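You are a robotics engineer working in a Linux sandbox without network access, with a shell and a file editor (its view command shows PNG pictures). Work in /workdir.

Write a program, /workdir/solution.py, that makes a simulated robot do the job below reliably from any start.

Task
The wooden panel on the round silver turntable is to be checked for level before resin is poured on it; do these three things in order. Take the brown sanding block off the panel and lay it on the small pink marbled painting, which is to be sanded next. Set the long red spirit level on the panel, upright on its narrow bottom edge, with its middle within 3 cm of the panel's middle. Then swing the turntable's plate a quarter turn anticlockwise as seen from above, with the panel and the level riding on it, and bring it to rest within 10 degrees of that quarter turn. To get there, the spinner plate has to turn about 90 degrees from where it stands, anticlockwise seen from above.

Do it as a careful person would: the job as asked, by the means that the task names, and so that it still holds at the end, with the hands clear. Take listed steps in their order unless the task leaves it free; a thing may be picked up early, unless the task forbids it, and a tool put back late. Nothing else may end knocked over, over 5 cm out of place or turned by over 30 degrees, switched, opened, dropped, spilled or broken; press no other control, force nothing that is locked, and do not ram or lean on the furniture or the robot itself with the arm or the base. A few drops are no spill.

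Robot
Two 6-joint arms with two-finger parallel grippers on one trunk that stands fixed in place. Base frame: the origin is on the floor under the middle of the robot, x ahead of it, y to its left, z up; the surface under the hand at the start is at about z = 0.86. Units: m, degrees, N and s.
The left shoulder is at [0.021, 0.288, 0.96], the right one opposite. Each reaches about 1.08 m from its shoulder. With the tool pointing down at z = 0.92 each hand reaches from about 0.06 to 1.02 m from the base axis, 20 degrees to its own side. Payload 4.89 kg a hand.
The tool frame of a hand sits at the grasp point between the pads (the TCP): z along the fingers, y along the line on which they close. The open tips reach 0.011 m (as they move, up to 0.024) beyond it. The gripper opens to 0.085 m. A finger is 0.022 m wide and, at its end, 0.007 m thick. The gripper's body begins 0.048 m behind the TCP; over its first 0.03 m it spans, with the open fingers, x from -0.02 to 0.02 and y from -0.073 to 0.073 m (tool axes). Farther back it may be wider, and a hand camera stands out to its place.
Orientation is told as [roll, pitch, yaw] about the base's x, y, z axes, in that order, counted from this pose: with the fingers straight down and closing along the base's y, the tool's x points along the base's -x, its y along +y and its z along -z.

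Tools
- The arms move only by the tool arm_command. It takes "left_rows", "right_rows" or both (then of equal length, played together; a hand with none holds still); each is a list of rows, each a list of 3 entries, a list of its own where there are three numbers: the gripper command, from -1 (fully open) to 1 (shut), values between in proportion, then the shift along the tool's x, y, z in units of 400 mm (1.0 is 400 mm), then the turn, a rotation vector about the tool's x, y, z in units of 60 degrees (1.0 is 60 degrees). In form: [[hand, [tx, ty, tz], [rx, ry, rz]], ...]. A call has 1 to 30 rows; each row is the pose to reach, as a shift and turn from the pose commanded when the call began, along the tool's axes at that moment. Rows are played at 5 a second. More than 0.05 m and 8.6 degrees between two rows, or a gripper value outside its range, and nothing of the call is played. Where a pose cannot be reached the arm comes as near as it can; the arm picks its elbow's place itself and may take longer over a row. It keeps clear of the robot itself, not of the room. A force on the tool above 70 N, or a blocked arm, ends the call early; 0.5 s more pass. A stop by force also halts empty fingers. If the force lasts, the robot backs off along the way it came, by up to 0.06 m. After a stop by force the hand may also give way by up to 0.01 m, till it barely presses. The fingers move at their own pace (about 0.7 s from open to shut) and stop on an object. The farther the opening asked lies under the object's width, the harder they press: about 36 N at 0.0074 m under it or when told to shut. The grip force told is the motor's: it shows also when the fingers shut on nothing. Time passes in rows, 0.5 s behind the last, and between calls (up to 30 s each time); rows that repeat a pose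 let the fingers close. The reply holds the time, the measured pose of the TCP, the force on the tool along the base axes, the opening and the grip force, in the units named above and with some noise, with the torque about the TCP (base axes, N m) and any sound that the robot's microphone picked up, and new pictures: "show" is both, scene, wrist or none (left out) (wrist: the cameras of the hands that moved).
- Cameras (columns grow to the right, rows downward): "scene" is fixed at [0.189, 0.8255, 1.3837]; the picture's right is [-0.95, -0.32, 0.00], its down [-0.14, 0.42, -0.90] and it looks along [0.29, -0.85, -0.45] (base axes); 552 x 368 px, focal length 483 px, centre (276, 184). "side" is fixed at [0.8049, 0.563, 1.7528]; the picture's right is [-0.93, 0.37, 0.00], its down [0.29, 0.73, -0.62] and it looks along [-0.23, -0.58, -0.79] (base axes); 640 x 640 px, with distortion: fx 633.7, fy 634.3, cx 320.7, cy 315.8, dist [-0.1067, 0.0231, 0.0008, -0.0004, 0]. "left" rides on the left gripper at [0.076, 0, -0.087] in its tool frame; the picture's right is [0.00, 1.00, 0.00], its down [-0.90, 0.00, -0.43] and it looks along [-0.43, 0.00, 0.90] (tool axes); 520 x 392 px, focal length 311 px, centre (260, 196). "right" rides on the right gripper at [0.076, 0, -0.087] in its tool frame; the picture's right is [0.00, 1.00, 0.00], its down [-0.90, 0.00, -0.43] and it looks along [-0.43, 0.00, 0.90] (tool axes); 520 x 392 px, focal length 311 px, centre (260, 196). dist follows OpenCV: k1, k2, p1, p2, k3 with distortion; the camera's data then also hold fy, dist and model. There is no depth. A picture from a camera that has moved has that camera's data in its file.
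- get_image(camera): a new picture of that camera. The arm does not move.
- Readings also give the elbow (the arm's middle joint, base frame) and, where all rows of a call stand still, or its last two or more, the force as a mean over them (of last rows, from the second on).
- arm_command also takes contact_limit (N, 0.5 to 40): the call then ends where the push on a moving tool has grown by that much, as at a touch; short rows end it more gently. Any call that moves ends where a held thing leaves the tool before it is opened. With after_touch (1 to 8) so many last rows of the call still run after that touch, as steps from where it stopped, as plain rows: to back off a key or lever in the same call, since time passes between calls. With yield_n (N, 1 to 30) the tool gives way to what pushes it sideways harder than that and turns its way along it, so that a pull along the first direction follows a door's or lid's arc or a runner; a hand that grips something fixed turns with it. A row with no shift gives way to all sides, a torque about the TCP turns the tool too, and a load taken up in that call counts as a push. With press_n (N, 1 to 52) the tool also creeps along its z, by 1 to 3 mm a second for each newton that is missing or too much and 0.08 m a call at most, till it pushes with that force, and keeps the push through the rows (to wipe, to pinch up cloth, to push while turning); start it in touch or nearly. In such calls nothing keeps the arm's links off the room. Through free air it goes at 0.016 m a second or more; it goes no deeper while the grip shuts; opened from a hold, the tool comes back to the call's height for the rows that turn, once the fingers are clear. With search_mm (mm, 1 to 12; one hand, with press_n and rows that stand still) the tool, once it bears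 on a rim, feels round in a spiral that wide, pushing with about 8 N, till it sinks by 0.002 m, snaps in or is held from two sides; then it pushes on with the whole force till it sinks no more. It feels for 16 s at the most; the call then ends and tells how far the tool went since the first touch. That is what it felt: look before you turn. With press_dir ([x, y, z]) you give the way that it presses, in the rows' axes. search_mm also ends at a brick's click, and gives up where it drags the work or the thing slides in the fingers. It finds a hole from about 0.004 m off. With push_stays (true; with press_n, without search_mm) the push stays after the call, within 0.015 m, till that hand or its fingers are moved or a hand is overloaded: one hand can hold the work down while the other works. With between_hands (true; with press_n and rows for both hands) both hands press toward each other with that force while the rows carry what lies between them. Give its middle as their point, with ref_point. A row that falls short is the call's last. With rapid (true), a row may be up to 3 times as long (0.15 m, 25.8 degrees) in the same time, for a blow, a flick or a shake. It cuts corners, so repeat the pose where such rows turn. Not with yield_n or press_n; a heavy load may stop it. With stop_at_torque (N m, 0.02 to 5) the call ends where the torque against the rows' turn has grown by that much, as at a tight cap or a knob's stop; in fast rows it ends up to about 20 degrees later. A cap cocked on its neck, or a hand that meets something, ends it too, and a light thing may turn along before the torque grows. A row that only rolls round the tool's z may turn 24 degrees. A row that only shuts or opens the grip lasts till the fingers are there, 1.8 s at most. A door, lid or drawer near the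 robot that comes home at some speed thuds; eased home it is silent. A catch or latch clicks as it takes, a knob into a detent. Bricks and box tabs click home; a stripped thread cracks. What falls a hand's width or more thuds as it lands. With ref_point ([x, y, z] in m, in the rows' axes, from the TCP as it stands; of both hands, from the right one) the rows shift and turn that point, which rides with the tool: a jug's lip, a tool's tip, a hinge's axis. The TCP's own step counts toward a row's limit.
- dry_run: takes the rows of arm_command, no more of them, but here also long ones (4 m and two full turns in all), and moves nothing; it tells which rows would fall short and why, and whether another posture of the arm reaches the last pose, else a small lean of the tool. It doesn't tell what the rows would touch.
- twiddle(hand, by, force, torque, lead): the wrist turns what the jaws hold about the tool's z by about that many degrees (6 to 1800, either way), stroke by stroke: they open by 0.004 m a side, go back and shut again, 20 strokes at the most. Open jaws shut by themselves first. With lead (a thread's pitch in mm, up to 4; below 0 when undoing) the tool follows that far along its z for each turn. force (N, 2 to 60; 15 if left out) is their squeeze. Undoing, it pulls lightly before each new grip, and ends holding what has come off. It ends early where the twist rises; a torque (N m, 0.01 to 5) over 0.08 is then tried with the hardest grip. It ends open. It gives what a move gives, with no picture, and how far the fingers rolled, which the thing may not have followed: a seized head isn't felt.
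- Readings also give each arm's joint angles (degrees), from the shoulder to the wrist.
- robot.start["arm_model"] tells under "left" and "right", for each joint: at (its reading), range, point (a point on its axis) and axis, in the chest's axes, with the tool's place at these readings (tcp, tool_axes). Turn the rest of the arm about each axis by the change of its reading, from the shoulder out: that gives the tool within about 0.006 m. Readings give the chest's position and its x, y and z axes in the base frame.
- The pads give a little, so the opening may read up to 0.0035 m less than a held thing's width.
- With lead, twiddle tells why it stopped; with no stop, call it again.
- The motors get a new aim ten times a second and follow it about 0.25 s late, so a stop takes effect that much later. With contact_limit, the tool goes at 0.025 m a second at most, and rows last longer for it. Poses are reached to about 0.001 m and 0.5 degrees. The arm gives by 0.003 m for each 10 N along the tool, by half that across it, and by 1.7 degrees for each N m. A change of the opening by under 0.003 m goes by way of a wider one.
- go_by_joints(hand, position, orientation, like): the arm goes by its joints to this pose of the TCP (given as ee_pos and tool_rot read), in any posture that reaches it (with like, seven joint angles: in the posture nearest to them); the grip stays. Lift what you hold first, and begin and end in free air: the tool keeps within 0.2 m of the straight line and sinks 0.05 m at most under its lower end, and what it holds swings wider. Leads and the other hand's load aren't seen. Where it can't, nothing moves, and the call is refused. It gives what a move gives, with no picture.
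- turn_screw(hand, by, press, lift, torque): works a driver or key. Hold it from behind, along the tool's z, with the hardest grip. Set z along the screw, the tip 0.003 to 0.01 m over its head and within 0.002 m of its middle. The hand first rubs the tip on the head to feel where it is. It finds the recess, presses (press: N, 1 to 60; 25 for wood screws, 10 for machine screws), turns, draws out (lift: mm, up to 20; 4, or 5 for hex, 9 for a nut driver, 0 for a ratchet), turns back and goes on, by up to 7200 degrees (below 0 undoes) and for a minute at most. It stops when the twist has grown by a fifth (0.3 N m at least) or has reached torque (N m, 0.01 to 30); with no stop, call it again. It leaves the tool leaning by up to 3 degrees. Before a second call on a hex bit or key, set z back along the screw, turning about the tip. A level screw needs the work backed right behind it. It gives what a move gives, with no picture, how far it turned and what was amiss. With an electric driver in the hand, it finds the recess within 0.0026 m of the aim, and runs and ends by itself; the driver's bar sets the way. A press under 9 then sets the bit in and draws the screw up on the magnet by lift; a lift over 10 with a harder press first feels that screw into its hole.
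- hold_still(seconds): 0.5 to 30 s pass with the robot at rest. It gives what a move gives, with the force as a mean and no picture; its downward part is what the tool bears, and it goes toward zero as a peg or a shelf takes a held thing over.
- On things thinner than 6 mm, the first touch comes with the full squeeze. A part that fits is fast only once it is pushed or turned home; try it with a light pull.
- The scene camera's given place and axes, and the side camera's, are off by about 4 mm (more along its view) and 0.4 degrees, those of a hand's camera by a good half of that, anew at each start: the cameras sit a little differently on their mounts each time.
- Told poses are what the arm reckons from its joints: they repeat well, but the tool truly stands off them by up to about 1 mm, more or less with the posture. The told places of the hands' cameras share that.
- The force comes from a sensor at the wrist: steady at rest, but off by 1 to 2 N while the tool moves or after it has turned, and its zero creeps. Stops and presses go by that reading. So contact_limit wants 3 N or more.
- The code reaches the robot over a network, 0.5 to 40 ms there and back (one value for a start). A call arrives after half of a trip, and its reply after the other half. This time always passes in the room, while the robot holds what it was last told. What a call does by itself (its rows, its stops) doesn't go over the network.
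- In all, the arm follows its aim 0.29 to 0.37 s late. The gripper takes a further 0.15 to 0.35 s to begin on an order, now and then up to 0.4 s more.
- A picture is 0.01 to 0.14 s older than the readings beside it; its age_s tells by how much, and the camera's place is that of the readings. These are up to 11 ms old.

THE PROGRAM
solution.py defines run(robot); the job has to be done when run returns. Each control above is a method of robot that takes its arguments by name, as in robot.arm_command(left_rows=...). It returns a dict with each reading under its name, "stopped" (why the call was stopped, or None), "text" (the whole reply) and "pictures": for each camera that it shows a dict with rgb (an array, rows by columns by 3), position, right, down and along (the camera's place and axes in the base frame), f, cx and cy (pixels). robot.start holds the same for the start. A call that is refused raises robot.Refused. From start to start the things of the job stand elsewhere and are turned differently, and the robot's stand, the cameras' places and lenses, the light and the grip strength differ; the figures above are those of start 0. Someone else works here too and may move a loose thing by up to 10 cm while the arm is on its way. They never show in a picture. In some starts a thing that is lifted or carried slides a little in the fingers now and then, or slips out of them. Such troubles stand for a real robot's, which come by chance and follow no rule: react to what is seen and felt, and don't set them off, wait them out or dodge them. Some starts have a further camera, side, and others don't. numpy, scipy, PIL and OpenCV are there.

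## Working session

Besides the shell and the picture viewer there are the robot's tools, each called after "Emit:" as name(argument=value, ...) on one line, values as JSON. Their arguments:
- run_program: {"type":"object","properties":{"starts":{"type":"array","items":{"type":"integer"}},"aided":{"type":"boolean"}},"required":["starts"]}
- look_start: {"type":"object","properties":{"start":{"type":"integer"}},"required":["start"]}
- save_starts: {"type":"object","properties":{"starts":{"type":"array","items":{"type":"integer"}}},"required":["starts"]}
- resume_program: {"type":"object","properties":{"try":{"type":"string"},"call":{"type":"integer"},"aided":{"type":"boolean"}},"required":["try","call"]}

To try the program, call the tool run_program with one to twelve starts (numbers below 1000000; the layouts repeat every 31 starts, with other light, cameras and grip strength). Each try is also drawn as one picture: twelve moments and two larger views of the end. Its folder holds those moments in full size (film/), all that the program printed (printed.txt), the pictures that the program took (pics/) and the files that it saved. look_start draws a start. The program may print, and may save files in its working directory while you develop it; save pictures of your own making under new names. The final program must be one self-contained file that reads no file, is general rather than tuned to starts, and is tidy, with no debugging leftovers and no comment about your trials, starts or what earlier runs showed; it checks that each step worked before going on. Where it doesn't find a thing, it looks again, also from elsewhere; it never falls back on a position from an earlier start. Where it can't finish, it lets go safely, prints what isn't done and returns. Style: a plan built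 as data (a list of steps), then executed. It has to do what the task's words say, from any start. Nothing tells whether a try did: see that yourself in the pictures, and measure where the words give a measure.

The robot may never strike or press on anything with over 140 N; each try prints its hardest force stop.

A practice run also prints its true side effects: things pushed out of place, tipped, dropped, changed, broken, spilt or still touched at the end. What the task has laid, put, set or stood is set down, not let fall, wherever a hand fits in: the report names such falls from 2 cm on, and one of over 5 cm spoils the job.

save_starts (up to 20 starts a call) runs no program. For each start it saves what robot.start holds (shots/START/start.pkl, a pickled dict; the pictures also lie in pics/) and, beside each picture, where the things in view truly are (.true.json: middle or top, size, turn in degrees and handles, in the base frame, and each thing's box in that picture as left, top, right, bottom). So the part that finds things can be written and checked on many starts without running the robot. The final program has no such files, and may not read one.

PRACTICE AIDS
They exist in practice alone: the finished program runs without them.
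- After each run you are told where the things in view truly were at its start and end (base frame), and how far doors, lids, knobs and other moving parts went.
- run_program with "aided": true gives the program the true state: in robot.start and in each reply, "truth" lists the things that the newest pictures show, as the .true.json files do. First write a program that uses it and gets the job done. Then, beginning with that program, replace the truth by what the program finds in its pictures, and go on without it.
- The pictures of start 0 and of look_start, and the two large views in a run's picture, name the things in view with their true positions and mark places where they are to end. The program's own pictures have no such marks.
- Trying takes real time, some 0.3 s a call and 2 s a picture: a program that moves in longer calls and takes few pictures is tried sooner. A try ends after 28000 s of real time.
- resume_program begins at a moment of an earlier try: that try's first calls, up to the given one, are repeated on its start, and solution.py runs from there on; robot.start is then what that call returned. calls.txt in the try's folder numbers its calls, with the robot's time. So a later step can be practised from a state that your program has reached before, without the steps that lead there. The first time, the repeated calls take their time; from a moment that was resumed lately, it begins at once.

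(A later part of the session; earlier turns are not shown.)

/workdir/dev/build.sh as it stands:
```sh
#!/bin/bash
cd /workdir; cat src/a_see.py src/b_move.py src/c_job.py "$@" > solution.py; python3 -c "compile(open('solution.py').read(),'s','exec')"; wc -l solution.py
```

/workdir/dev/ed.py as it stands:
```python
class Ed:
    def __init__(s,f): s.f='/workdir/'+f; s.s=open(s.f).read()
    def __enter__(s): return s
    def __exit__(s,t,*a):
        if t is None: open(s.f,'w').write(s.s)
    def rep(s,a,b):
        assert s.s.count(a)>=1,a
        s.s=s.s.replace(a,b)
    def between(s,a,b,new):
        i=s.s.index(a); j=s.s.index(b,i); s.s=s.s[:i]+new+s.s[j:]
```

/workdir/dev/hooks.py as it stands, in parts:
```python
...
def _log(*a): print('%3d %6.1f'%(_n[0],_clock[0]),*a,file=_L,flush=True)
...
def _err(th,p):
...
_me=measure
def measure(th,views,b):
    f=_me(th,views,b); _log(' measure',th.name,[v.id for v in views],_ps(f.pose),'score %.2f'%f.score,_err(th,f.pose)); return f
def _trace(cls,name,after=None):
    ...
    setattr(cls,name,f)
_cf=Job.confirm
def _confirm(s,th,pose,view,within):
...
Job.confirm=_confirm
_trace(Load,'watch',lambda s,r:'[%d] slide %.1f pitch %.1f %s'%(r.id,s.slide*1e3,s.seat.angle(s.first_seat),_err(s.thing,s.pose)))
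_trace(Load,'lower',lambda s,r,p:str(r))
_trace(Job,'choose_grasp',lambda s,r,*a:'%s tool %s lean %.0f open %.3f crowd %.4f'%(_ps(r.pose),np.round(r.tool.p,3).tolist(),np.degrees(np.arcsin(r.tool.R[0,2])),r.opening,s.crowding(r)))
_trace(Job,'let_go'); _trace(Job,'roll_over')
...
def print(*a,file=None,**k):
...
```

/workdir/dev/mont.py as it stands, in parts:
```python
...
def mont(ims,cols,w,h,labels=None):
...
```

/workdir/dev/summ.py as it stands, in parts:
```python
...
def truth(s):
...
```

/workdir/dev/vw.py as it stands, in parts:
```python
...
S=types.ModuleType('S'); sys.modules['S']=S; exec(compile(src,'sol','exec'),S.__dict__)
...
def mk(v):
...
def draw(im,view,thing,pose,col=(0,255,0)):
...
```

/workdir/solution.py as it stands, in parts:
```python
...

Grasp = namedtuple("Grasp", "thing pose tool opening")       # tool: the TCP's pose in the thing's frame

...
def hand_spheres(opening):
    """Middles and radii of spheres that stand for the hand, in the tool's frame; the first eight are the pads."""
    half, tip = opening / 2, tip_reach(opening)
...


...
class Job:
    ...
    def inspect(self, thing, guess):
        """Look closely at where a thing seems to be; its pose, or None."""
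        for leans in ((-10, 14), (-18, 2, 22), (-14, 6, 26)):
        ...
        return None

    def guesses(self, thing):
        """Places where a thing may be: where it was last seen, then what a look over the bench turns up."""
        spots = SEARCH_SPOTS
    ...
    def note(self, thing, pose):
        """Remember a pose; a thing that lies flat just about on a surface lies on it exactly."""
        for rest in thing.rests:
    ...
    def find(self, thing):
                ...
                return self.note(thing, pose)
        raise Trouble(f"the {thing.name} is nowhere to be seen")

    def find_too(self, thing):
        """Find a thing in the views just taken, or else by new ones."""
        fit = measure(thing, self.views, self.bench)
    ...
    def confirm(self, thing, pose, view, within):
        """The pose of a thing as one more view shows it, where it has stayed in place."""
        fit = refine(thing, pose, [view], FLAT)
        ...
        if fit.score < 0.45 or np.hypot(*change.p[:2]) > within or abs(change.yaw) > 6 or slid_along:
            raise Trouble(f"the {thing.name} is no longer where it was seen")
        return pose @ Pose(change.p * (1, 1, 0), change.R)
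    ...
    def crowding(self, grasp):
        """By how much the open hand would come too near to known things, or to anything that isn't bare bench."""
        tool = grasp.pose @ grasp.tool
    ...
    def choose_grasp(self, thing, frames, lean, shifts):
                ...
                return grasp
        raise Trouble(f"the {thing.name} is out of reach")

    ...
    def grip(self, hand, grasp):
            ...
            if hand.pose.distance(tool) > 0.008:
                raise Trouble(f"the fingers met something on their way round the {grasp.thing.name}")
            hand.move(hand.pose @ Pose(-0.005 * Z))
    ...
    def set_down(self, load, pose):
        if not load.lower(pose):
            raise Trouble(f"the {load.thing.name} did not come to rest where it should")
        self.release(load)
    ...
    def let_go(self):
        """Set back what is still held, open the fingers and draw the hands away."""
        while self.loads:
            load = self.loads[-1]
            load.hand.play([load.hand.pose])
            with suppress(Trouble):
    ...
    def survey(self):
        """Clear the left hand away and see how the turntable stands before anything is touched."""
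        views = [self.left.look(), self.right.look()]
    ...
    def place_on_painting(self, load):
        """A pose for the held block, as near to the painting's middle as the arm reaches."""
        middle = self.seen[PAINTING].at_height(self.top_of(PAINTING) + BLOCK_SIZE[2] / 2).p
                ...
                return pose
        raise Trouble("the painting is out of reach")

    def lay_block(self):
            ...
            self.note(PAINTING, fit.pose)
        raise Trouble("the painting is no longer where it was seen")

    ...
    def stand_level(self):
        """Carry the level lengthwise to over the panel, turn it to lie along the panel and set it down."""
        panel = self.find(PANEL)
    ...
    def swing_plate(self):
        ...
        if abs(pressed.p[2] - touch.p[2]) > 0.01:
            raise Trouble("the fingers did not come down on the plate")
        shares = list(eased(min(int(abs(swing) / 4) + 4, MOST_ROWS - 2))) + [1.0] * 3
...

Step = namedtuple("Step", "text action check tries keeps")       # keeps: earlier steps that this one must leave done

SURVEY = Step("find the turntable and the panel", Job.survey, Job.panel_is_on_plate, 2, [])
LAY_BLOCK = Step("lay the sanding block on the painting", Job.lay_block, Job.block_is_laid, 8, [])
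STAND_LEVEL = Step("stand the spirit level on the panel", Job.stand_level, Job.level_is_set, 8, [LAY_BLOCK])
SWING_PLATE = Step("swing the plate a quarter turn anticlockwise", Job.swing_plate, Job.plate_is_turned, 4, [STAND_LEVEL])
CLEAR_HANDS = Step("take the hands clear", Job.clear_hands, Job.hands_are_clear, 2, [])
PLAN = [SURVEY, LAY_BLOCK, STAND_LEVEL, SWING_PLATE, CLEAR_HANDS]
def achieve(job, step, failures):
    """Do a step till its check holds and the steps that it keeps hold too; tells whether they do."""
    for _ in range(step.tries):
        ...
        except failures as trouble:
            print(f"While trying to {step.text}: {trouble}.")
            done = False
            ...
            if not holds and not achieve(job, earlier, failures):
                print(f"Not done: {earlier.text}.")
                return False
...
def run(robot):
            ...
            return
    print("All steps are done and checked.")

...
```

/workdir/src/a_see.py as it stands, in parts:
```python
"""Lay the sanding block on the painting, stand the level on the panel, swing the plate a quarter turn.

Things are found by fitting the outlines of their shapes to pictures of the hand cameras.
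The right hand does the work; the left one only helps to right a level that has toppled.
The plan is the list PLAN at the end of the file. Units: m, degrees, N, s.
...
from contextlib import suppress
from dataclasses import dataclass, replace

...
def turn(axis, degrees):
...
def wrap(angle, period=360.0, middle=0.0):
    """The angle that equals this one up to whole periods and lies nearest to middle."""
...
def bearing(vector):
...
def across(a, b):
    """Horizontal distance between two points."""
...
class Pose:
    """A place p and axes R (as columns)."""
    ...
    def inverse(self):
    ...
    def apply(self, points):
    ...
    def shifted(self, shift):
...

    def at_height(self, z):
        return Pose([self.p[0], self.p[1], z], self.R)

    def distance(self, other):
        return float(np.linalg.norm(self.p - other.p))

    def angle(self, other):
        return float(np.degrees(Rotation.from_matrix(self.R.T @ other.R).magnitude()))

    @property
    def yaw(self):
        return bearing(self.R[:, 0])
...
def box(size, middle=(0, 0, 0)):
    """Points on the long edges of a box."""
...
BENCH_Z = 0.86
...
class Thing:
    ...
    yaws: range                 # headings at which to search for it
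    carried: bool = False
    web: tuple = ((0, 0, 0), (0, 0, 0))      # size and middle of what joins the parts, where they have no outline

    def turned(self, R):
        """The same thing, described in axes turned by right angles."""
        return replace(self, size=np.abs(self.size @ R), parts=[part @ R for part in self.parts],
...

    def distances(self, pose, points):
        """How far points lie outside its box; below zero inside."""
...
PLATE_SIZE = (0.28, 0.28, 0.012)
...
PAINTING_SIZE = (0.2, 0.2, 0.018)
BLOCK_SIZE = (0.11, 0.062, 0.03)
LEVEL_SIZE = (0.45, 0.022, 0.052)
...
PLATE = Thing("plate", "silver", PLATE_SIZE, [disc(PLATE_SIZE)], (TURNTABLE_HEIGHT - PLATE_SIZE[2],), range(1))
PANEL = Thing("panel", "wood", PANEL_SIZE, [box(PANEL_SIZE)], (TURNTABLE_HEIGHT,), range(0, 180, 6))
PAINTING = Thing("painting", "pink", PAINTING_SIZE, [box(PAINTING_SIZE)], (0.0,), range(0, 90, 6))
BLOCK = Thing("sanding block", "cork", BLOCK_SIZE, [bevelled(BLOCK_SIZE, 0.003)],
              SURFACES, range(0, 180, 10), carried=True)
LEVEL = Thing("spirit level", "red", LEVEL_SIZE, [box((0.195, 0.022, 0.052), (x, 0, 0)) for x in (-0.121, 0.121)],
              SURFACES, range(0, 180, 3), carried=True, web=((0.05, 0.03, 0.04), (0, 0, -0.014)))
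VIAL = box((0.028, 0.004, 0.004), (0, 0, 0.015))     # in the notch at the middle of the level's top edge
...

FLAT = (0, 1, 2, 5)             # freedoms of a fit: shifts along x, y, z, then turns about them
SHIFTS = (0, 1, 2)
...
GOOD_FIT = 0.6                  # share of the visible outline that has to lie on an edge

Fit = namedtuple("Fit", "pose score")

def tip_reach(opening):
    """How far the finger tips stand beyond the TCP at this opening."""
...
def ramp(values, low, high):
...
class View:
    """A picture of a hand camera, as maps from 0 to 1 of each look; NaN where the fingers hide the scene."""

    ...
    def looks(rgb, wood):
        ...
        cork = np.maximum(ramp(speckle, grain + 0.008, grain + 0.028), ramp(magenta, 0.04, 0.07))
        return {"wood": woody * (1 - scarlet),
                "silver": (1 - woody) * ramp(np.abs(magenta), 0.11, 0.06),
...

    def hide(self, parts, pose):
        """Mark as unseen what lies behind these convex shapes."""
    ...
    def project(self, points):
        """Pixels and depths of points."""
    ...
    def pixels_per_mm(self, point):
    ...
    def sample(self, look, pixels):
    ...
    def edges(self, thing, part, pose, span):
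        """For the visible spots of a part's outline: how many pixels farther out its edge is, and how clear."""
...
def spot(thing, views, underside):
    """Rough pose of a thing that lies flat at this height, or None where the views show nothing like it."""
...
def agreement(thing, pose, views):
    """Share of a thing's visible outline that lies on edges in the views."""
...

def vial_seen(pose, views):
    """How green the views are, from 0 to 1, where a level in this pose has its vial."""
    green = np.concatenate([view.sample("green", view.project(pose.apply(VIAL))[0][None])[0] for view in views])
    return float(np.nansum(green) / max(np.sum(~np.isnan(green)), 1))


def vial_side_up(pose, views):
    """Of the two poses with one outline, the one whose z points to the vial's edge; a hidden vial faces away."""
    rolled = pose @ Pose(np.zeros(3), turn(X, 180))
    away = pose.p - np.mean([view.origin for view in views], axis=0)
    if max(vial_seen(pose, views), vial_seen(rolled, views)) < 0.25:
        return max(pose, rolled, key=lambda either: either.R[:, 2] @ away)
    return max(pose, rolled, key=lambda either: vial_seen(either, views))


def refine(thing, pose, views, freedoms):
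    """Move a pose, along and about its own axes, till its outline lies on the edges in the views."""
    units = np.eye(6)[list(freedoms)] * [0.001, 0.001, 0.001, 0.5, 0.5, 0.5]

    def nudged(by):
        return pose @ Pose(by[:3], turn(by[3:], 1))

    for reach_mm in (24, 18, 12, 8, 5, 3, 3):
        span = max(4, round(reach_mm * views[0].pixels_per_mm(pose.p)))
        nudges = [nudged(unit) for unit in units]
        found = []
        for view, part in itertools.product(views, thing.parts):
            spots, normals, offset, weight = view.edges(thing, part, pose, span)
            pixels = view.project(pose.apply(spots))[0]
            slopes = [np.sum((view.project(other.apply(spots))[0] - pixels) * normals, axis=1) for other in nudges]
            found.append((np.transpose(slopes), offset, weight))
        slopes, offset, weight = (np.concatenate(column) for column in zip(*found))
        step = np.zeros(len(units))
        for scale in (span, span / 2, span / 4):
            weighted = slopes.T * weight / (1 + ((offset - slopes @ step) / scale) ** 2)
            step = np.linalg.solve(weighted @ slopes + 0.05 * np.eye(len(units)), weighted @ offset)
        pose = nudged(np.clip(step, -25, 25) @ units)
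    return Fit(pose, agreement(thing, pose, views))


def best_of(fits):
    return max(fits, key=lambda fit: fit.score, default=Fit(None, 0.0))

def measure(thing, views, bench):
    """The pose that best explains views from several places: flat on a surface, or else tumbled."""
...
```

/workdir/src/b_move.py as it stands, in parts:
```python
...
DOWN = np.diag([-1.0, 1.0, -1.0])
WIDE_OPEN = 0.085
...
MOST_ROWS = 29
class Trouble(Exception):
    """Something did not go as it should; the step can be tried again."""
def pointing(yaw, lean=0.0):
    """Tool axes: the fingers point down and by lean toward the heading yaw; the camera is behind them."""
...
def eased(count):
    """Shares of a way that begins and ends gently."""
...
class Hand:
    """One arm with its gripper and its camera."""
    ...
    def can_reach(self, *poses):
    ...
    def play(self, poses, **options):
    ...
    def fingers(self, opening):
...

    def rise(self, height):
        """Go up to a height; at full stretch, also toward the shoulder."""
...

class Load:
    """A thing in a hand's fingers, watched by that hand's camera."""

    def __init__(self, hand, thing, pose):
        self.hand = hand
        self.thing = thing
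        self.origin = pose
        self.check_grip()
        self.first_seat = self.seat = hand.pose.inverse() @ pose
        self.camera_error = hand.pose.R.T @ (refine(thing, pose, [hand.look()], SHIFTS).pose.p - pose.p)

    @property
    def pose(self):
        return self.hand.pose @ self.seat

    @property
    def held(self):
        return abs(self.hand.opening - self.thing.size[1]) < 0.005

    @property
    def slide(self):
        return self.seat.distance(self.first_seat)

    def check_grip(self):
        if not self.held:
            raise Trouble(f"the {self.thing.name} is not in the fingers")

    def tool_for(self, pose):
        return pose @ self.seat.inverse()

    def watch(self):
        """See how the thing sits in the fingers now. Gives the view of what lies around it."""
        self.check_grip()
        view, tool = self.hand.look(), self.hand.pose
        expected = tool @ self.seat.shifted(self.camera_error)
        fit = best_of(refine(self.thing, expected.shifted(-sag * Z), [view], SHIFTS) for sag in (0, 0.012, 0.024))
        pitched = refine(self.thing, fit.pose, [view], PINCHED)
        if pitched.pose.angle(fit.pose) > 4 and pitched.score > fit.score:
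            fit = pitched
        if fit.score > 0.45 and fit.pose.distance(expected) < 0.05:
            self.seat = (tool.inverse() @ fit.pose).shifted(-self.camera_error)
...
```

```bash
cd /workdir/dev && cat > e1.py <<'EOF'
from ed import Ed
with Ed('src/a_see.py') as e:
    e.rep('from dataclasses import dataclass, replace','from dataclasses import dataclass')
    e.rep('the left one only helps to right a level that has toppled.','the left one only helps to right a thing that has toppled.')
    e.rep('''    def at_height(self, z):
        return Pose([self.p[0], self.p[1], z], self.R)
''','''    def at_height(self, z):
        return Pose([self.p[0], self.p[1], z], self.R)

    def turned(self, R):
        """Turned in place, about its own axes."""
        return Pose(self.p, self.R @ R)

    def swung(self, pivot, degrees):
        """Carried round an upright axis."""
        return Pose(pivot, turn(Z, degrees)) @ self.shifted(-pivot)
''')
    e.between('    def turned(self, R):\n        """The same thing','    def distances(self','''    def extent(self, pose, direction):
        return float(np.abs(direction @ pose.R) @ self.size)

    def underside(self, pose):
        """Height of its lowest corner."""
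        return pose.p[2] - self.extent(pose, Z) / 2

    def resting(self, pose, height):
        """The pose, raised or lowered till the lowest corner is at this height."""
        return pose.at_height(height + self.extent(pose, Z) / 2)

''')
    e.rep('''    carried: bool = False
''','''    toppled: tuple = ()         # turns onto the other faces on which it may land
''')
    e.rep('SURFACES, range(0, 180, 10), carried=True)','SURFACES, range(0, 180, 10), (turn(X, 90), turn(Y, 90)))')
    e.rep('SURFACES, range(0, 180, 3), carried=True, web','SURFACES, range(0, 180, 3), (turn(X, 90),), web')
    e.between('FLAT = (0, 1, 2, 5)','Fit = namedtuple','''GOOD_FIT = 0.58                 # share of the visible outline on edges at which a thing counts as found,
FAIR_FIT = 0.45                 # as still where it was,
FAINT_FIT = 0.3                 # or as worth a closer look

''')
    e.between('        return {"wood": woody','    def hide','''        uncovered = np.where(scarlet < 0.5, 1, np.nan)
        return {"wood": uncovered * woody,
                "silver": uncovered * (1 - woody) * ramp(np.abs(magenta), 0.11, 0.06),
                "pink": uncovered * ramp(magenta, 0.04, 0.09) * ramp(blue, 0.15, 0.33),
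                "cork": cork * woody * ramp(np.abs(red), 0.3, 0.2),
                "red": scarlet,
                "green": ramp(magenta, -0.1, -0.25) * ramp(blue, 0.3, 0.2)}

''')
    e.rep('NaN where the fingers hide the scene.','NaN where fingers or level are in the way.')
    e.between('def vial_seen','def best_of','''def vial_seen(pose, views):
    """How green the views are, from 0 to 1, where a level in this pose has its vial; NaN where they don't show it."""
    green = np.concatenate([view.sample("green", view.project(pose.apply(VIAL))[0][None])[0] for view in views])
    return float(np.nanmean(green)) if np.mean(np.isnan(green)) < 0.7 else np.nan


def vial_side_up(pose, views):
    """Of the two poses with one outline, the one whose z points to the vial's edge; a hidden vial faces away."""
    both = [pose, pose.turned(turn(X, 180))]
    green = np.nan_to_num([vial_seen(either, views) for either in both])
    away = pose.p - np.mean([view.origin for view in views], axis=0)
    return both[np.argmax(green if green.max() > 0.25 else [either.R[:, 2] @ away for either in both])]


def refine(thing, pose, views, axes=(Z,)):
    """Shift a pose, and turn it about these axes, till its outline lies on the edges in the views."""
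    units = np.array([[*0.001 * way, 0, 0, 0] for way in (X, Y, Z)] + [[0, 0, 0, *0.5 * axis] for axis in axes])

    def nudged(by):
        return Pose(pose.p + by[:3], turn(by[3:], 1) @ pose.R)

    for reach_mm in (24, 18, 12, 8, 5, 3, 3):
        span = max(4, round(reach_mm * views[0].pixels_per_mm(pose.p)))
        nudges = [nudged(unit) for unit in units]
        found = []
        for view, part in itertools.product(views, thing.parts):
            spots, normals, offset, weight = view.edges(thing, part, pose, span)
            pixels = view.project(pose.apply(spots))[0]
            slopes = [np.sum((view.project(other.apply(spots))[0] - pixels) * normals, axis=1) for other in nudges]
            found.append((np.transpose(slopes), offset, weight))
        slopes, offset, weight = (np.concatenate(column) for column in zip(*found))
        step = np.zeros(len(units))
        for scale in (span, span / 2, span / 4):
            weighted = slopes.T * weight / (1 + ((offset - slopes @ step) / scale) ** 2)
            step = np.linalg.solve(weighted @ slopes + 0.05 * np.eye(len(units)), weighted @ offset)
        pose = nudged(np.clip(step, -25, 25) @ units)
    return Fit(pose, agreement(thing, pose, views))


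''')
    i=e.s.index('def measure(')
    e.s=e.s[:i]+'''def measure(thing, views, bench, hints=()):
    """The pose that best explains views from several places: flat on a face, or else leaning on something."""
    guesses = [guess for rest in thing.rests if views and (guess := spot(thing, views, bench + rest))]
    starts = guesses + [guess.turned(face) for guess in guesses for face in thing.toppled]
    starts += [hint for hint in hints if views and hint.tilt < 1]
    flat = best_of(refine(thing, start, views) for start in starts)
    fit = flat
    if thing.toppled and guesses:
        starts = [flat.pose]
        if flat.score < 0.8:
            slants = [turn(Y, pitch) @ turn(X, roll) for roll in (0, 90) for pitch in (0, 12, -12)]
            if thing is BLOCK:
                slants += [turn(axis, angle) for axis in (X, Y) for angle in (40, -40)]
            starts += [guess.turned(slant) for guess in guesses for slant in slants] + list(hints)
        leaning = best_of(refine(thing, start, views, (X, Y, Z)) for start in starts)
        rests = any(abs(thing.underside(flat.pose) - bench - rest) < 0.007 for rest in thing.rests)
        if leaning.score > flat.score + (0.15 if rests and flat.score > GOOD_FIT else 0.03):
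            fit = leaning
    return Fit(vial_side_up(fit.pose, views), fit.score) if thing is LEVEL and fit.pose else fit
'''
with Ed('src/b_move.py') as e:
    e.between('    def rise(self, height):','class Load:','''    def back_off(self, distance):
        self.move(self.pose @ Pose(-distance * Z), speed=0.08)

    def above(self, pose, height):
        """The pose raised to a height; at full stretch, also drawn toward the shoulder."""
        raised = pose.at_height(height)
        if self.can_reach(raised):
            return raised
        return raised.shifted(0.6 * (height - pose.p[2]) * turn(Z, bearing(self.shoulder - pose.p)) @ X)

    def rise(self, height):
        if self.pose.p[2] < height - 0.02:
            self.move(self.above(self.pose, height))

    def travel(self, goal, height):
        """Go to a pose by a way that keeps above a height."""
        self.rise(height)
        if goal.p[2] < height - 0.02:
            self.move(self.above(goal, height))
        self.move(goal)


''')
    i=e.s.index('class Load:')
    e.s=e.s[:i]+'''class Load:
    """A thing in a hand's fingers, watched by that hand's camera."""

    def __init__(self, hand, thing, pose):
        self.hand = hand
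        self.thing = thing
        self.origin = pose
        self.first_seat = self.seat = hand.pose.inverse() @ pose
        self.width = thing.size[np.argmax(np.abs(self.seat.R[1]))]
        self.check_grip()
        error = refine(thing, pose, [hand.look()], ()).pose.p - pose.p
        self.camera_error = np.clip(hand.pose.R.T @ error, -0.006, 0.006)

    @property
    def pose(self):
        return self.hand.pose @ self.seat

    @property
    def slide(self):
        return self.seat.distance(self.first_seat)

    def check_grip(self):
        if abs(self.hand.opening - self.width) > 0.005:
            raise Trouble(f"the {self.thing.name} is not in the fingers")

    def tool_for(self, pose):
        return pose @ self.seat.inverse()

    def watch(self):
        """See how the thing sits in the fingers now. Gives the view of what lies around it."""
        self.check_grip()
        view, tool = self.hand.look(), self.hand.pose
        expected = tool @ self.seat.shifted(self.camera_error)
        fit = best_of(refine(self.thing, expected.shifted(-sag * Z), [view], ()) for sag in (0, 0.012, 0.024))
        pitched = refine(self.thing, fit.pose, [view], (tool.R[:, 1],))
        end_dip = np.radians(pitched.pose.angle(fit.pose)) * self.thing.size[0] / 2
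        if end_dip > 0.012 and pitched.score > fit.score:
            fit = pitched
        if fit.score > FAIR_FIT and fit.pose.distance(expected) < 0.05:
            self.seat = (tool.inverse() @ fit.pose).shifted(-self.camera_error)
        view.hide([box(self.thing.size)], tool @ self.seat.shifted(self.camera_error))
        return view

    def carry(self, pose):
        self.hand.move(self.tool_for(pose), speed=0.1, spin=24.0)
        return self.watch()

    def lower(self, pose):
        """Lower the thing toward a pose till something bears it; tells whether that was at the pose's height."""
        for _ in range(5):
            near = self.pose.p[2] - pose.p[2] < 0.02
            aim = pose.shifted(-0.012 * Z if near else 0.012 * Z)
            touched = self.hand.feel(self.tool_for(aim), limit=5, speed=0.01 if near else 0.025)
            self.watch()
            if touched and self.pose.p[2] < pose.p[2] + 0.011:
                return self.pose.p[2] > pose.p[2] - 0.012
        return False

    def release(self):
        self.hand.fingers(self.width + 0.018)
        self.hand.back_off(0.07)
'''
EOF
python3 e1.py && cat > ../src/c_job.py <<'EOF'


# ---------------------------------------------------------------- finding things

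TRAVEL_HEIGHT = 0.21            # of an empty hand above the bench
FREE_BEHIND = 0.24              # the hands keep within this of the turntable's pivot, for the walls behind
FREE_BESIDE = 0.36              # and to its right
GAZE = np.array([-0.035, 0.0, 0.276])        # the point in the tool's frame that its camera sees best
SEARCH_SPOTS = [(0.6, -0.15), (0.6, 0.15), (0.45, 0.35), (0.4, 0.0), (0.5, -0.38), (0.75, 0.3), (0.78, -0.2)]


def hand_spheres(opening):
    """Middles and radii of spheres that stand for the hand, in the tool's frame; the first eight are the pads."""
    half, tip = opening / 2, tip_reach(opening)
    spheres = [(x, side * (half + radius), z, radius) for side in (-1, 1) for x in (-0.006, 0.006)
               for z, radius in ((tip - 0.004, 0.004), (tip - 0.026, 0.008))]
    spheres += [(0, side * (half + 0.012), tip - 0.06, 0.02) for side in (-1, 1)]
    spheres += [(0, 0, -0.085, 0.037), (0.08, 0, -0.095, 0.028), (0, 0, -0.17, 0.06), (0, 0, -0.27, 0.065)]
    return np.array(spheres)[:, :3], np.array(spheres)[:, 3]


class Finder:
    """Looks for things with the right hand's camera, and remembers where they are."""

    def __init__(self, robot):
        self.right = Hand(robot, "right")
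        self.left = Hand(robot, "left")
        self.bench = BENCH_Z
        self.views = []             # the newest ones
        self.seen = {}              # where each thing was last seen
        self.homes = {}             # where the things stood at first

    def top_of(self, thing):
        return self.bench + thing.rests[0] + thing.size[2]

    def travel(self, hand, pose):
        hand.travel(pose, self.bench + TRAVEL_HEIGHT)

    def room_to_walls(self, tool):
        """How far the hand in this pose keeps inside the free space."""
        if PLATE not in self.seen:
            return np.inf
        middles, radii = hand_spheres(WIDE_OPEN)
        x, y, _ = (tool.apply(middles) - self.seen[PLATE].p).T
        return np.min(np.minimum(FREE_BEHIND - x, FREE_BESIDE + y) - radii)

    def view_from_above(self, point, yaw, leans):
        """Look at a point from several sides, all tipped toward the shoulder as far as reach and walls demand."""
        self.right.asked_opening = WIDE_OPEN
        hinge = turn(Z, bearing(point - self.right.shoulder)) @ -Y
        for tip in range(0, 49, 8):
            poses = [Pose(point, turn(hinge, tip) @ pointing(yaw, lean)) @ Pose(-GAZE) for lean in leans]
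            poses = [pose.at_height(max(pose.p[2], self.bench + TRAVEL_HEIGHT)) for pose in poses]
            if all(self.room_to_walls(pose) > 0 for pose in poses) and self.right.can_reach(*poses):
                break
        else:
            return []
        self.views = []
        for pose in sorted(poses, key=self.right.pose.angle):
            self.travel(self.right, pose)
            self.views.append(self.right.look())
        return self.views

    def inspect(self, thing, guess):
        """Look closely at where a thing seems to be; its pose, or None."""
        for leans in ((-10, 14), (-18, 2, 22), (-14, 6, 26)):
            yaw = bearing(guess.p - self.right.shoulder)
            if thing in (BLOCK, LEVEL):
                yaw = wrap(guess.yaw + (90 if thing is LEVEL else 0), 180, 40)
            views = self.view_from_above(guess.p, yaw, leans)
            fit = measure(thing, views, self.bench, [guess])
            if fit.score < FAINT_FIT:
                return None
            well_seen = across(fit.pose.p, guess.p) < 0.06 and (fit.pose.tilt < 1 or len(views) > 2)
            if fit.score > GOOD_FIT and well_seen:
                return fit.pose
            guess = fit.pose
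        return None

    def guesses(self, thing):
        """Places where a thing may be: where it was last seen, then what a look over the bench turns up."""
        places = SEARCH_SPOTS
        if thing in self.seen:
            yield self.seen[thing]
            places = sorted(places, key=lambda place: across(place, self.seen[thing].p))
        for place in places:
            point = np.append(place, self.bench)
            fit = measure(thing, self.view_from_above(point, bearing(point - self.right.shoulder), (0,)), self.bench)
            if fit.score > FAINT_FIT and -0.05 < fit.pose.p[2] - self.bench < 0.15:
                yield fit.pose

    def note(self, thing, pose):
        """Remember a pose; a thing that lies flat just about on a surface lies on it exactly."""
        for rest in thing.rests:
            if np.abs(pose.R[2]).max() > 0.9999 and abs(thing.underside(pose) - self.bench - rest) < 0.009:
                pose = thing.resting(pose, self.bench + rest)
        self.seen[thing] = pose
        self.homes.setdefault(thing, pose)
        return pose

    def find(self, thing):
        for guess in self.guesses(thing):
            if pose := self.inspect(thing, guess):
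                return self.note(thing, pose)
        raise Trouble(f"the {thing.name} is nowhere to be seen")

    def find_too(self, thing):
        """Find a thing in the views just taken, or else by new ones."""
        fit = measure(thing, self.views, self.bench, [self.seen[thing]] if thing in self.seen else [])
        return self.note(thing, fit.pose) if fit.score > GOOD_FIT else self.find(thing)


def confirm(thing, pose, view, within):
    """The pose of a thing as one more view shows it, where it has stayed in place."""
    fit = refine(thing, pose, [view])
    vial_missing = thing is LEVEL and pose.tilt < 120 and vial_seen(fit.pose, [view]) < 0.3
    if fit.score < FAIR_FIT or across(fit.pose.p, pose.p) > within or fit.pose.angle(pose) > 6 or vial_missing:
        raise Trouble(f"the {thing.name} is no longer where it was seen")
    return fit.pose.at_height(pose.p[2])


# ---------------------------------------------------------------- picking up and setting down

CARRY_GAP = 0.03                # between a carried thing and the panel's top
HANDS_APART = 0.06              # along a thing that one hand takes over from the other
REST_POSES = {"left": Pose((0.36, 0.52, 1.35), DOWN), "right": Pose((0.45, -0.35, 1.2), DOWN)}

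Grasp = namedtuple("Grasp", "thing pose rolls tool opening")         # tool: the TCP's pose in the thing's frame


def lying(yaw, rolls=0):
    """Axes of a thing with this heading that is so many quarter rolls off its underside."""
    return turn(Z, yaw) @ turn(X, -90 * rolls)


def as_it_lies(thing, pose):
    """The quarter rolls (0 to 2) by which a thing is off its underside, and the like poses that have them."""
    flips = [np.eye(3), turn(Z, 180)] + ([turn(X, 180), turn(Y, 180)] if thing is BLOCK else [])
    poses = [pose.turned(flip) for flip in flips]
    if abs(pose.R[2, 0]) > 0.85:
        return 0, poses
    upward = np.array([[like.R[2] @ lying(0, rolls)[2] for like in poses] for rolls in range(3)])
    best = upward > upward.max() - 1e-6
    rolls = int(np.argmax(best.any(axis=1)))
    return rolls, list(itertools.compress(poses, best[rolls]))


def grasp_on(thing, pose, rolls, lean=0.0, shift=0.0, gap=0.006, spare=0.026):
    """A grip from above across a thing, with the finger tips ending by gap over the face that it lies on."""
    _, width, height = np.abs(lying(0, rolls) @ thing.size)
    sine, cosine = np.sin(np.radians(lean)), np.cos(np.radians(lean))
    tool = Pose((shift, 0, gap + tip_reach(width) * cosine + 0.011 * abs(sine) - height / 2), pointing(0, lean))
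    return Grasp(thing, pose, rolls, Pose(np.zeros(3), lying(0, rolls).T) @ tool, min(width + spare, WIDE_OPEN))


def hover_for(grasp):
    return grasp.pose @ grasp.tool @ Pose(-0.075 * Z)


class Handler(Finder):
    """Picks things up as they lie, rights them and sets them down."""

    def __init__(self, robot):
        super().__init__(robot)
        self.loads = []

    def aloft(self, thing, pose):
        """The pose at the height at which things are carried."""
        return thing.resting(pose, self.top_of(PANEL) + CARRY_GAP)

    def crowding(self, grasp):
        """By how much the open hand would come too near to known things, or to anything that isn't bare bench."""
        tool = grasp.pose @ grasp.tool
        middles, radii = hand_spheres(grasp.opening)
        points = tool.apply(middles)
        beyond_rim = np.linalg.norm((points - self.seen[PLATE].p)[:, :2], axis=1) - PLATE_SIZE[0] / 2
        gaps = [points[:, 2] - self.bench, np.maximum(beyond_rim, points[:, 2] - self.top_of(PLATE))]
        gaps += [thing.distances(pose, points) for thing, pose in self.seen.items() if thing is not PLATE]
        lack = np.maximum(0.004 - (np.min(gaps, axis=0) - radii), 0).max() + max(-self.room_to_walls(tool), 0)
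        pads = tool.apply(middles[:8] + np.sign(middles[:8]) * radii[:8, None] * (1, 1, 0))
        wood, pink, silver = (np.array([view.sample(look, view.project(pads)[0][None])[0] for view in self.views])
                              for look in ("wood", "pink", "silver"))
        bare = wood + pink + silver * (beyond_rim[:8] < 0.01)
        return lack + 0.003 * np.sum(np.any(bare < 0.4, axis=0) & ~np.any(bare > 0.4, axis=0))

    def choose_grasp(self, thing, pose, lean, shifts):
        """The best grip within reach: roomy, deep and upright, with about this lean and the first shift."""
        rolls, poses = as_it_lies(thing, pose)
        height = abs(lying(0, rolls)[2] @ thing.size)
        gaps = [gap for gap in (0.006, 0.011, 0.022) if gap < height - 0.01]
        leans = (lean, 0, lean + 15, -15, -35, -55)
        options = []
        for like, slant, shift, gap, spare in itertools.product(poses, leans, shifts, gaps, (0.026, 0.014)):
            grasp = grasp_on(thing, like, rolls, slant, shift, gap, spare)
            tool = (like @ grasp.tool).turned(DOWN)
            if tool.tilt < 50:
                cost = (4000 * self.crowding(grasp) + 0.2 * abs(slant - lean) + 400 * abs(shift - shifts[0])
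                        + 800 * gap - 300 * spare + 0.5 * max(tool.tilt - 25, 0) + 0.05 * abs(wrap(tool.yaw - 45)))
                options.append((cost, grasp))
        for _, grasp in sorted(options, key=lambda option: option[0])[:80]:
            if self.right.can_reach(hover_for(grasp), grasp.pose @ grasp.tool):
                return grasp
        raise Trouble(f"the {thing.name} is out of reach")

    def reach_round(self, hand, grasp):
        """From the hover pose, bring the open fingers round a thing."""
        tool = grasp.pose @ grasp.tool
        hand.move(hover_for(grasp))
        if hand.feel(tool, limit=7):
            if hand.pose.distance(tool) > 0.008:
                raise Trouble(f"the fingers met something on their way round the {grasp.thing.name}")
            hand.back_off(0.005)

    def grip(self, hand, grasp):
        hand.fingers(0.0)
        self.loads.append(Load(hand, grasp.thing, grasp.pose))
        return self.loads[-1]

    def draw_from_under_rim(self, load):
        """Where the plate's rim overhangs a gripped thing, draw the thing out sideways."""
        points = load.pose.apply(box(load.thing.size)) - self.seen[PLATE].p
        nearest = min(points[points[:, 2] < -0.012] * (1, 1, 0), key=np.linalg.norm, default=X)
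        overhang = PLATE_SIZE[0] / 2 + 0.008 - np.linalg.norm(nearest)
        if overhang > 0:
            load.hand.feel(load.hand.pose.shifted(overhang * turn(Z, bearing(nearest)) @ X + 0.02 * Z), limit=15)

    def pick_up(self, grasp):
        """Grip a thing, looking on the way whether it is still there, and lift it to where it clears the panel."""
        hand, thing = self.right, grasp.thing
        hand.asked_opening = grasp.opening
        self.travel(hand, hover_for(grasp))
        grasp = grasp._replace(pose=confirm(thing, grasp.pose, hand.look(), 0.015))
        self.reach_round(hand, grasp)
        confirm(thing, grasp.pose, hand.look(), 0.008)
        load = self.grip(hand, grasp)
        self.draw_from_under_rim(load)
        load.carry(self.aloft(thing, Pose(load.pose.p, lying(bearing(hand.pose.R[:, 1]) - 90, grasp.rolls))))
        if load.slide > 0.012:
            raise Trouble(f"the {thing.name} has slid in the fingers")
        return load

    def release(self, load):
        self.loads.remove(load)
        self.seen[load.thing] = load.pose
        load.release()

    def set_down(self, load, pose):
        if not load.lower(pose):
            raise Trouble(f"the {load.thing.name} did not come to rest where it should")
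        self.release(load)

    def roll_over(self, thing, stand):
        """Roll a toppled thing a quarter toward upright, from the right hand into the left, and set it on a stand."""
        grasp = self.choose_grasp(thing, self.seen[thing], 0, (-HANDS_APART / 2, HANDS_APART / 2))
        given = self.pick_up(grasp)
        meeting = self.aloft(LEVEL, self.seen[PLATE]).p + (-0.08, 0.24, 0.01)
        for axes in (given.pose.R, lying(0, grasp.rolls), lying(0, grasp.rolls - 0.5)):
            given.carry(Pose(meeting, axes))
        grasp = grasp_on(thing, given.pose, grasp.rolls - 1, shift=-grasp.tool.p[0])
        self.left.asked_opening = grasp.opening
        self.left.move(hover_for(grasp) @ Pose(-0.1 * Z))
        given.watch()
        grasp = grasp._replace(pose=given.pose)
        self.reach_round(self.left, grasp)
        taken = self.grip(self.left, grasp)
        taken.origin = thing.resting(Pose(stand.p, lying(wrap(stand.yaw, 180, -30), grasp.rolls)), thing.underside(stand))
        self.release(given)
        self.travel(self.right, REST_POSES["right"])
        for pose in (Pose(meeting, lying(0, grasp.rolls)), Pose(meeting, taken.origin.R), self.aloft(thing, taken.origin)):
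            taken.carry(pose)
        self.set_down(taken, taken.origin)
        self.travel(self.left, REST_POSES["left"])

    def take(self, thing, lean, stand=None):
        """Find a thing and pick it up. One that has toppled is first righted, on a stand or where it once stood."""
        for _ in range(3):
            pose = self.find(thing)
            if as_it_lies(thing, pose)[0] == 0:
                return self.pick_up(self.choose_grasp(thing, pose, lean, (0, 0.018, -0.018, 0.035, -0.035)))
            self.roll_over(thing, stand or self.homes[thing])
        raise Trouble(f"the {thing.name} keeps lying on its side")

    def put_back(self, load):
        load.hand.play([load.hand.pose])
        load.watch()
        if across(load.pose.p, load.origin.p) > 0.01:
            load.carry(self.aloft(load.thing, load.pose))
            load.carry(self.aloft(load.thing, load.origin))
        load.carry(load.origin.shifted(CARRY_GAP * Z))
        load.lower(load.origin)

    def let_go(self):
        """Set back what is still held, open the fingers and draw the hands away."""
        while self.loads:
            load = self.loads[-1]
            try:
                self.put_back(load)
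            except Trouble:
                with suppress(Trouble):
                    load.check_grip()
                    load.lower(load.thing.resting(load.pose, self.bench))
            with suppress(Trouble):
                self.release(load)
        for hand in (self.left, self.right):
            self.draw_away(hand)

    def draw_away(self, hand):
        if hand.pose.p[2] < self.bench + TRAVEL_HEIGHT - 0.02:
            if hand.asked_opening == 0 and hand.opening > 0.003:
                hand.fingers(hand.opening + 0.02)
            hand.back_off(0.06)
        self.travel(hand, REST_POSES[hand.side])


# ---------------------------------------------------------------- the steps

QUARTER_TURN = 90.0
FINGER_RADIUS = 0.113           # where the finger tips bear on the plate


class Job(Handler):
    """The actions and the checks that the plan is made of."""

    def __init__(self, robot):
        super().__init__(robot)
        self.plate_turn = 0.0

    def survey(self):
        """Clear the left hand away and see how the turntable stands before anything is touched."""
        views = [self.left.look(), self.right.look()]
        for thing in (PLATE, PAINTING, LEVEL):
            if guess := spot(thing, views, self.bench + thing.rests[0]):
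                self.seen[thing] = guess
        self.travel(self.left, REST_POSES["left"])
        plate = self.find(PLATE)
        self.bench += plate.p[2] + PLATE_SIZE[2] / 2 - self.top_of(PLATE)
        self.find_too(PANEL)
        if guess := spot(BLOCK, self.views, self.top_of(PANEL)):
            self.seen[BLOCK] = guess

    def panel_is_on_plate(self):
        return across(self.seen[PANEL].p, self.seen[PLATE].p) < PLATE_SIZE[0] / 2

    def place_on_painting(self, load):
        """A pose for the held block, as near to the painting's middle as the arm reaches."""
        middle = BLOCK.resting(self.seen[PAINTING], self.top_of(PAINTING)).p
        outward = bearing(middle - self.right.shoulder)
        for short, swing in itertools.product((0, 0.015, 0.03), (0, 45, -45, 90, -135)):
            pose = Pose(middle - short * turn(Z, outward) @ X, lying(outward + swing))
            tools = load.tool_for(self.aloft(BLOCK, pose)), load.tool_for(pose)
            if self.room_to_walls(tools[1]) > 0 and self.right.can_reach(*tools):
                return pose
        raise Trouble("the painting is out of reach")

    def lay_block(self):
        """Carry the block to the painting, with the hand leaning the more, the farther away that is."""
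        painting = self.find(PAINTING)
        lean = float(np.clip(150 * (across(painting.p, self.right.shoulder) - 0.8), 5, 35))
        load = self.take(BLOCK, lean, BLOCK.resting(painting, self.top_of(PAINTING)))
        for _ in range(3):
            goal = self.place_on_painting(load)
            view = load.carry(self.aloft(BLOCK, goal))
            fit = refine(PAINTING, self.seen[PAINTING], [view])
            if fit.score > FAIR_FIT and across(fit.pose.p, self.seen[PAINTING].p) < 0.02:
                self.set_down(load, goal)
                return
            fit = measure(PAINTING, [view], self.bench, [fit.pose])
            if fit.score < GOOD_FIT:
                break
            self.note(PAINTING, fit.pose)
        raise Trouble("the painting is no longer where it was seen")

    def block_is_laid(self):
        block = self.find(BLOCK)
        painting = self.find_too(PAINTING)
        corners = (painting.inverse() @ block).apply(box(BLOCK_SIZE))
        return abs(block.R[2, 2]) > 0.98 and np.abs(corners[:, :2]).max() < PAINTING_SIZE[0] / 2

    def stand_level(self):
        """Carry the level lengthwise to over the panel, turn it to lie along the panel and set it down."""
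        panel = self.find(PANEL)
        load = self.take(LEVEL, lean=0.0)
        middle = self.aloft(LEVEL, panel).p
        if across(load.pose.p, middle) > 0.1:
            ends = load.pose.apply(np.outer((-0.5, 0.5), LEVEL_SIZE[0] * X))
            tail = max(ends, key=lambda end: across(end, middle))
            heading = wrap(bearing(middle - tail), 180, load.pose.yaw)
            swung = load.pose.swung(tail, heading - load.pose.yaw)
            load.carry(self.aloft(LEVEL, Pose(swung.p, lying(heading))))
            load.carry(Pose(middle, lying(heading)))
        above = Pose(middle, lying(wrap(panel.yaw, 180, np.clip(load.pose.yaw, -10, 60))))
        confirm(PANEL, panel, load.carry(above), 0.03)
        self.set_down(load, LEVEL.resting(above, self.top_of(PANEL)))

    def level_is_set(self):
        level = self.find(LEVEL)
        panel = self.find_too(PANEL)
        on_panel = abs(level.p[2] - LEVEL_SIZE[2] / 2 - self.top_of(PANEL)) < 0.015
        return on_panel and level.tilt < 8 and across(level.p, panel.p) < 0.02

    def turn_to_go(self):
        """How far the plate has yet to turn. The panel shows that, unless it has been shifted on the plate."""
        pivot, home, panel = self.homes[PLATE].p, self.homes[PANEL], self.seen[PANEL]
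        shown = wrap(panel.yaw - home.yaw, 180, self.plate_turn / 2)
        if across(home.swung(pivot, shown).p, panel.p) < 0.015:
            self.plate_turn = shown
        else:
            self.homes[PANEL] = panel.swung(pivot, -self.plate_turn)
        return QUARTER_TURN - self.plate_turn

    def finger_place(self, pivot, swing):
        """The tool's pose with the shut finger tips on the plate, as far as may be from panel and level."""
        def merit(angle):
            point = pivot + FINGER_RADIUS * turn(Z, angle) @ X
            room = min(PANEL.distances(self.seen[PANEL], point), LEVEL.distances(self.seen[LEVEL], point) - 0.04)
            return room - 0.004 * np.cos(np.radians(angle + swing / 2))

        angle = max(range(0, 360, 5), key=merit)
        yaw = wrap(angle + 90, 180, 30 - swing / 2)
        return Pose(pivot + FINGER_RADIUS * turn(Z, angle) @ X + tip_reach(0) * Z, pointing(yaw))

    def swing_plate(self):
        """Press the shut finger tips lightly on a bare spot of the plate and lead it round its pivot."""
        hand = self.right
        pivot = self.find(PLATE).at_height(self.top_of(PLATE)).p
        panel, level = self.find_too(PANEL), self.find_too(LEVEL)
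        swing = self.turn_to_go()
        if abs(swing) < 2:
            return
        touch = self.finger_place(pivot, swing)
        hand.fingers(0.0)
        self.travel(hand, touch.shifted(0.09 * Z))
        confirm(PANEL, panel, hand.look(), 0.015)
        if not hand.feel(touch.shifted(0.008 * Z), limit=6):
            hand.feel(touch.shifted(-0.012 * Z), limit=4, speed=0.01)
        if abs(hand.pose.p[2] - touch.p[2]) > 0.01:
            raise Trouble("the fingers did not come down on the plate")
        shares = list(eased(min(int(abs(swing) / 4) + 4, MOST_ROWS - 2))) + [1.0] * 3
        stopped = hand.play([hand.pose.swung(pivot, share * swing) for share in shares], press_n=7)
        swung = wrap(hand.pose.yaw - touch.yaw)
        self.plate_turn += swung
        self.seen.update({PANEL: panel.swung(pivot, swung), LEVEL: level.swung(pivot, swung)})
        hand.move(hand.pose.shifted(0.02 * Z), speed=0.02)
        hand.rise(self.bench + TRAVEL_HEIGHT)
        if stopped:
            raise Trouble(stopped)

    def plate_is_turned(self):
        self.find(PANEL)
        return abs(self.turn_to_go()) < 4

    def clear_hands(self):
        self.travel(self.right, REST_POSES["right"])

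    def hands_are_clear(self):
        return all(hand.pose.p[2] > self.bench + TRAVEL_HEIGHT for hand in (self.left, self.right))


# ---------------------------------------------------------------- the plan

Step = namedtuple("Step", "text action check tries keeps")       # keeps: earlier steps that this one must leave done

SURVEY = Step("find the turntable and the panel", Job.survey, Job.panel_is_on_plate, 2, [])
LAY_BLOCK = Step("lay the sanding block on the painting", Job.lay_block, Job.block_is_laid, 8, [])
STAND_LEVEL = Step("stand the spirit level on the panel", Job.stand_level, Job.level_is_set, 8, [LAY_BLOCK])
SWING_PLATE = Step("swing the plate a quarter turn", Job.swing_plate, Job.plate_is_turned, 4, [STAND_LEVEL])
CLEAR_HANDS = Step("take the hands clear", Job.clear_hands, Job.hands_are_clear, 2, [])
PLAN = [SURVEY, LAY_BLOCK, STAND_LEVEL, SWING_PLATE, CLEAR_HANDS]


def achieve(job, step, failures):
    """Do a step till its check holds and the steps that it keeps hold too; tells whether they do."""
    for _ in range(step.tries):
        try:
            step.action(job)
            done = step.check(job)
        except failures as trouble:
            print(f"While trying to {step.text}: {trouble}.")
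            done = False
            with suppress(*failures):
                job.let_go()
        for earlier in step.keeps:
            holds = False
            with suppress(*failures):
                holds = earlier.check(job)
            if not holds and not achieve(job, earlier, failures):
                print(f"Not done: {earlier.text}.")
                return False
        if done:
            return True
    return False


def run(robot):
    job = Job(robot)
    for index, step in enumerate(PLAN):
        if not achieve(job, step, (Trouble, robot.Refused)):
            print("Not done: " + "; ".join(left.text for left in PLAN[index:]) + ".")
            return
    print("All steps are done and checked.")
EOF
cat > e2.py <<'EOF'
from ed import Ed
with Ed('dev/hooks.py') as e:
    e.rep("def measure(th,views,b):\n    f=_me(th,views,b);","def measure(th,views,b,hints=()):\n    f=_me(th,views,b,hints);")
    e.between("_cf=Job.confirm","_trace(Load,'watch'","""_cf=confirm
def confirm(th,pose,view,within):
    f=refine(th,pose,[view]); _log(' confirm',th.name,[view.id],'score %.2f'%f.score,'shift',np.round((f.pose.p-pose.p)*1e3,1).tolist(),'vial %.2f'%vial_seen(f.pose,[view]),_err(th,f.pose)); return _cf(th,pose,view,within)
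""")
    e.rep("np.degrees(np.arcsin(r.tool.R[0,2])),r.opening","np.degrees(np.arcsin(r.tool.R[0,2])),r.opening+r.rolls")
with Ed('src/c_job.py') as e:
    e.rep('''        """Set back what is still held, open the fingers and draw the hands away."""
        while self.loads:
            load = self.loads[-1]
            try:''','''        """Set back what is still held, or else lower it where it is; then open the fingers and draw the hands away."""
        while self.loads:
            load = self.loads[-1]
            try:
                self.draw_away(self.left if load.hand is self.right else self.right)''')
    e.rep('''            hand.back_off(0.06)
        self.travel(hand, REST_POSES[hand.side])''','''            hand.back_off(0.06)
        if hand.pose.distance(REST_POSES[hand.side]) > 0.02:
            self.travel(hand, REST_POSES[hand.side])''')
EOF
python3 e2.py; cat > replay.py <<'EOF'
# re-run every logged measure() offline with the present code
import sys,glob,re,time,collections
from vw import *
NM={'plate':'spinner plate','panel':'wood panel','painting':'small painting'}
TH={t.name:t for t in (S.PLATE,S.PANEL,S.PAINTING,S.BLOCK,S.LEVEL)}
def job(d):
    V=load(d); out=[]
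    for l in open(f'/workdir/runs/{d}/log.txt'):
        m=re.search(r'measure (.*?) (\[[0-9, ]+\])',l)
        if not m: continue
        th=TH[m[1]]; ids=eval(m[2])
        if len(sys.argv)>2 and sys.argv[2] not in th.name: continue
        vs=[mk(V[i]) for i in ids]; t=vs[-1].truth.get(NM.get(th.name,th.name))
        t0=time.time(); f=S.measure(th,vs,.86); dt=time.time()-t0
        if f.pose is None or t is None: out.append((th.name,d,ids,0,np.zeros(3),0,0,0,dt)); continue
        out.append((th.name,d,ids,f.score,(f.pose.p-t['centre'])*1e3,S.wrap(f.pose.yaw-t.get('yaw',f.pose.yaw),90),f.pose.tilt,t.get('tilt',0) or 0,dt))
    return out
if __name__=='__main__':
    from multiprocessing import Pool
    cv2.setNumThreads(1)
    R=sum(Pool(4).map(job,[d.split('/')[-1] for d in sorted(glob.glob('/workdir/runs/'+sys.argv[1]+'*'))]),[])
    for n in TH:
        r=[x for x in R if x[0]==n and len(x[2])>1]
        if not r: continue
        print(n,len(r),'scores',np.round(np.percentile([x[3] for x in r],[0,5,50]),2),'err95',np.round(np.percentile(np.abs([x[4] for x in r]),95,axis=0),1),'t %.1f'%max(x[8] for x in r))
        for x in r:
            if x[3]<.66 or np.abs(x[4]).max()>9 or abs(x[5])>3 or min(abs(x[6]-x[7]),abs(180-x[6]-x[7]) if 'block' in n else 99)>4: print('   ',x[1],x[2],'%.2f'%x[3],np.round(x[4]),'yaw %.0f tilt %.0f/%.0f'%x[5:8])
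EOF
nproc; OMP_NUM_THREADS=1 python3 replay.py '00[56]'
```

```text
2
plate 28 scores [0.84 0.86 0.91] err95 [4.3 3.4 4.1] t 0.1
panel 99 scores [0.21 0.66 0.88] err95 [5.8 4.  5.7] t 0.8
    006_start15 [72, 73, 74] 0.65 [-0. -0. -5.] yaw 0 tilt 0/0
    006_start18 [35, 36, 37] 0.55 [-1.  1. -5.] yaw -0 tilt 0/0
    006_start19 [37, 38] 0.28 [173.  44. -82.] yaw -19 tilt 0/0
    006_start2 [55, 56, 57] 0.21 [ 81. 357. -18.] yaw -17 tilt 0/0
    006_start4 [32, 33, 34] 0.59 [ 2.  2. -4.] yaw -0 tilt 0/0
painting 49 scores [0.81 0.85 0.92] err95 [3.8 3.3 4.1] t 0.4
sanding block 52 scores [0.8  0.82 0.89] err95 [4.9 3.9 4.5] t 2.5
spirit level 88 scores [0.64 0.66 0.85] err95 [4.2 3.5 4.5] t 8.7
    005_start3 [30, 31] 0.66 [-1.  4. -4.] yaw 0 tilt 0/0
    006_start13 [44, 45] 0.64 [ 0.  3. -3.] yaw -0 tilt 0/0
    006_start18 [33, 34] 0.65 [-3.  3. -5.] yaw -0 tilt 0/0
```

```bash
cd /workdir/dev && cat > t3.py <<'EOF'
from vw import *
ims=[];lb=[]
def ev(v,th,pose):
    m=v.maps[th.look]; im=v.rgb[...,::-1]*.5+np.nan_to_num(m)[...,None]*127; im[np.isnan(m),0]+=100
    return draw(np.ascontiguousarray(np.clip(im,0,255).astype(np.uint8)),v,th,pose)
for run,ids,th,nm in (('006_start19',[37,38],S.PANEL,'wood panel'),('006_start18',[35,36,37],S.PANEL,'wood panel'),('006_start13',[44,45],S.LEVEL,'spirit level'),('006_start18',[33,34],S.LEVEL,'spirit level')):
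    V=load(run); vs=[mk(V[i]) for i in ids]; t=vs[0].truth[nm]
    f=S.refine(th,S.Pose(t['centre'],S.turn(S.Z,t['yaw'])),vs)
    for v,i in zip(vs,ids): ims.append(ev(v,th,f.pose)[:260]); lb.append('%s %d %.2f %.2f'%(run,i,f.score,S.refine(th,f.pose,[v],()).score))
cv2.imwrite('v.png',mont(ims,3,520,260,lb))
EOF
python3 t3.py
```

```text
(no output)
```

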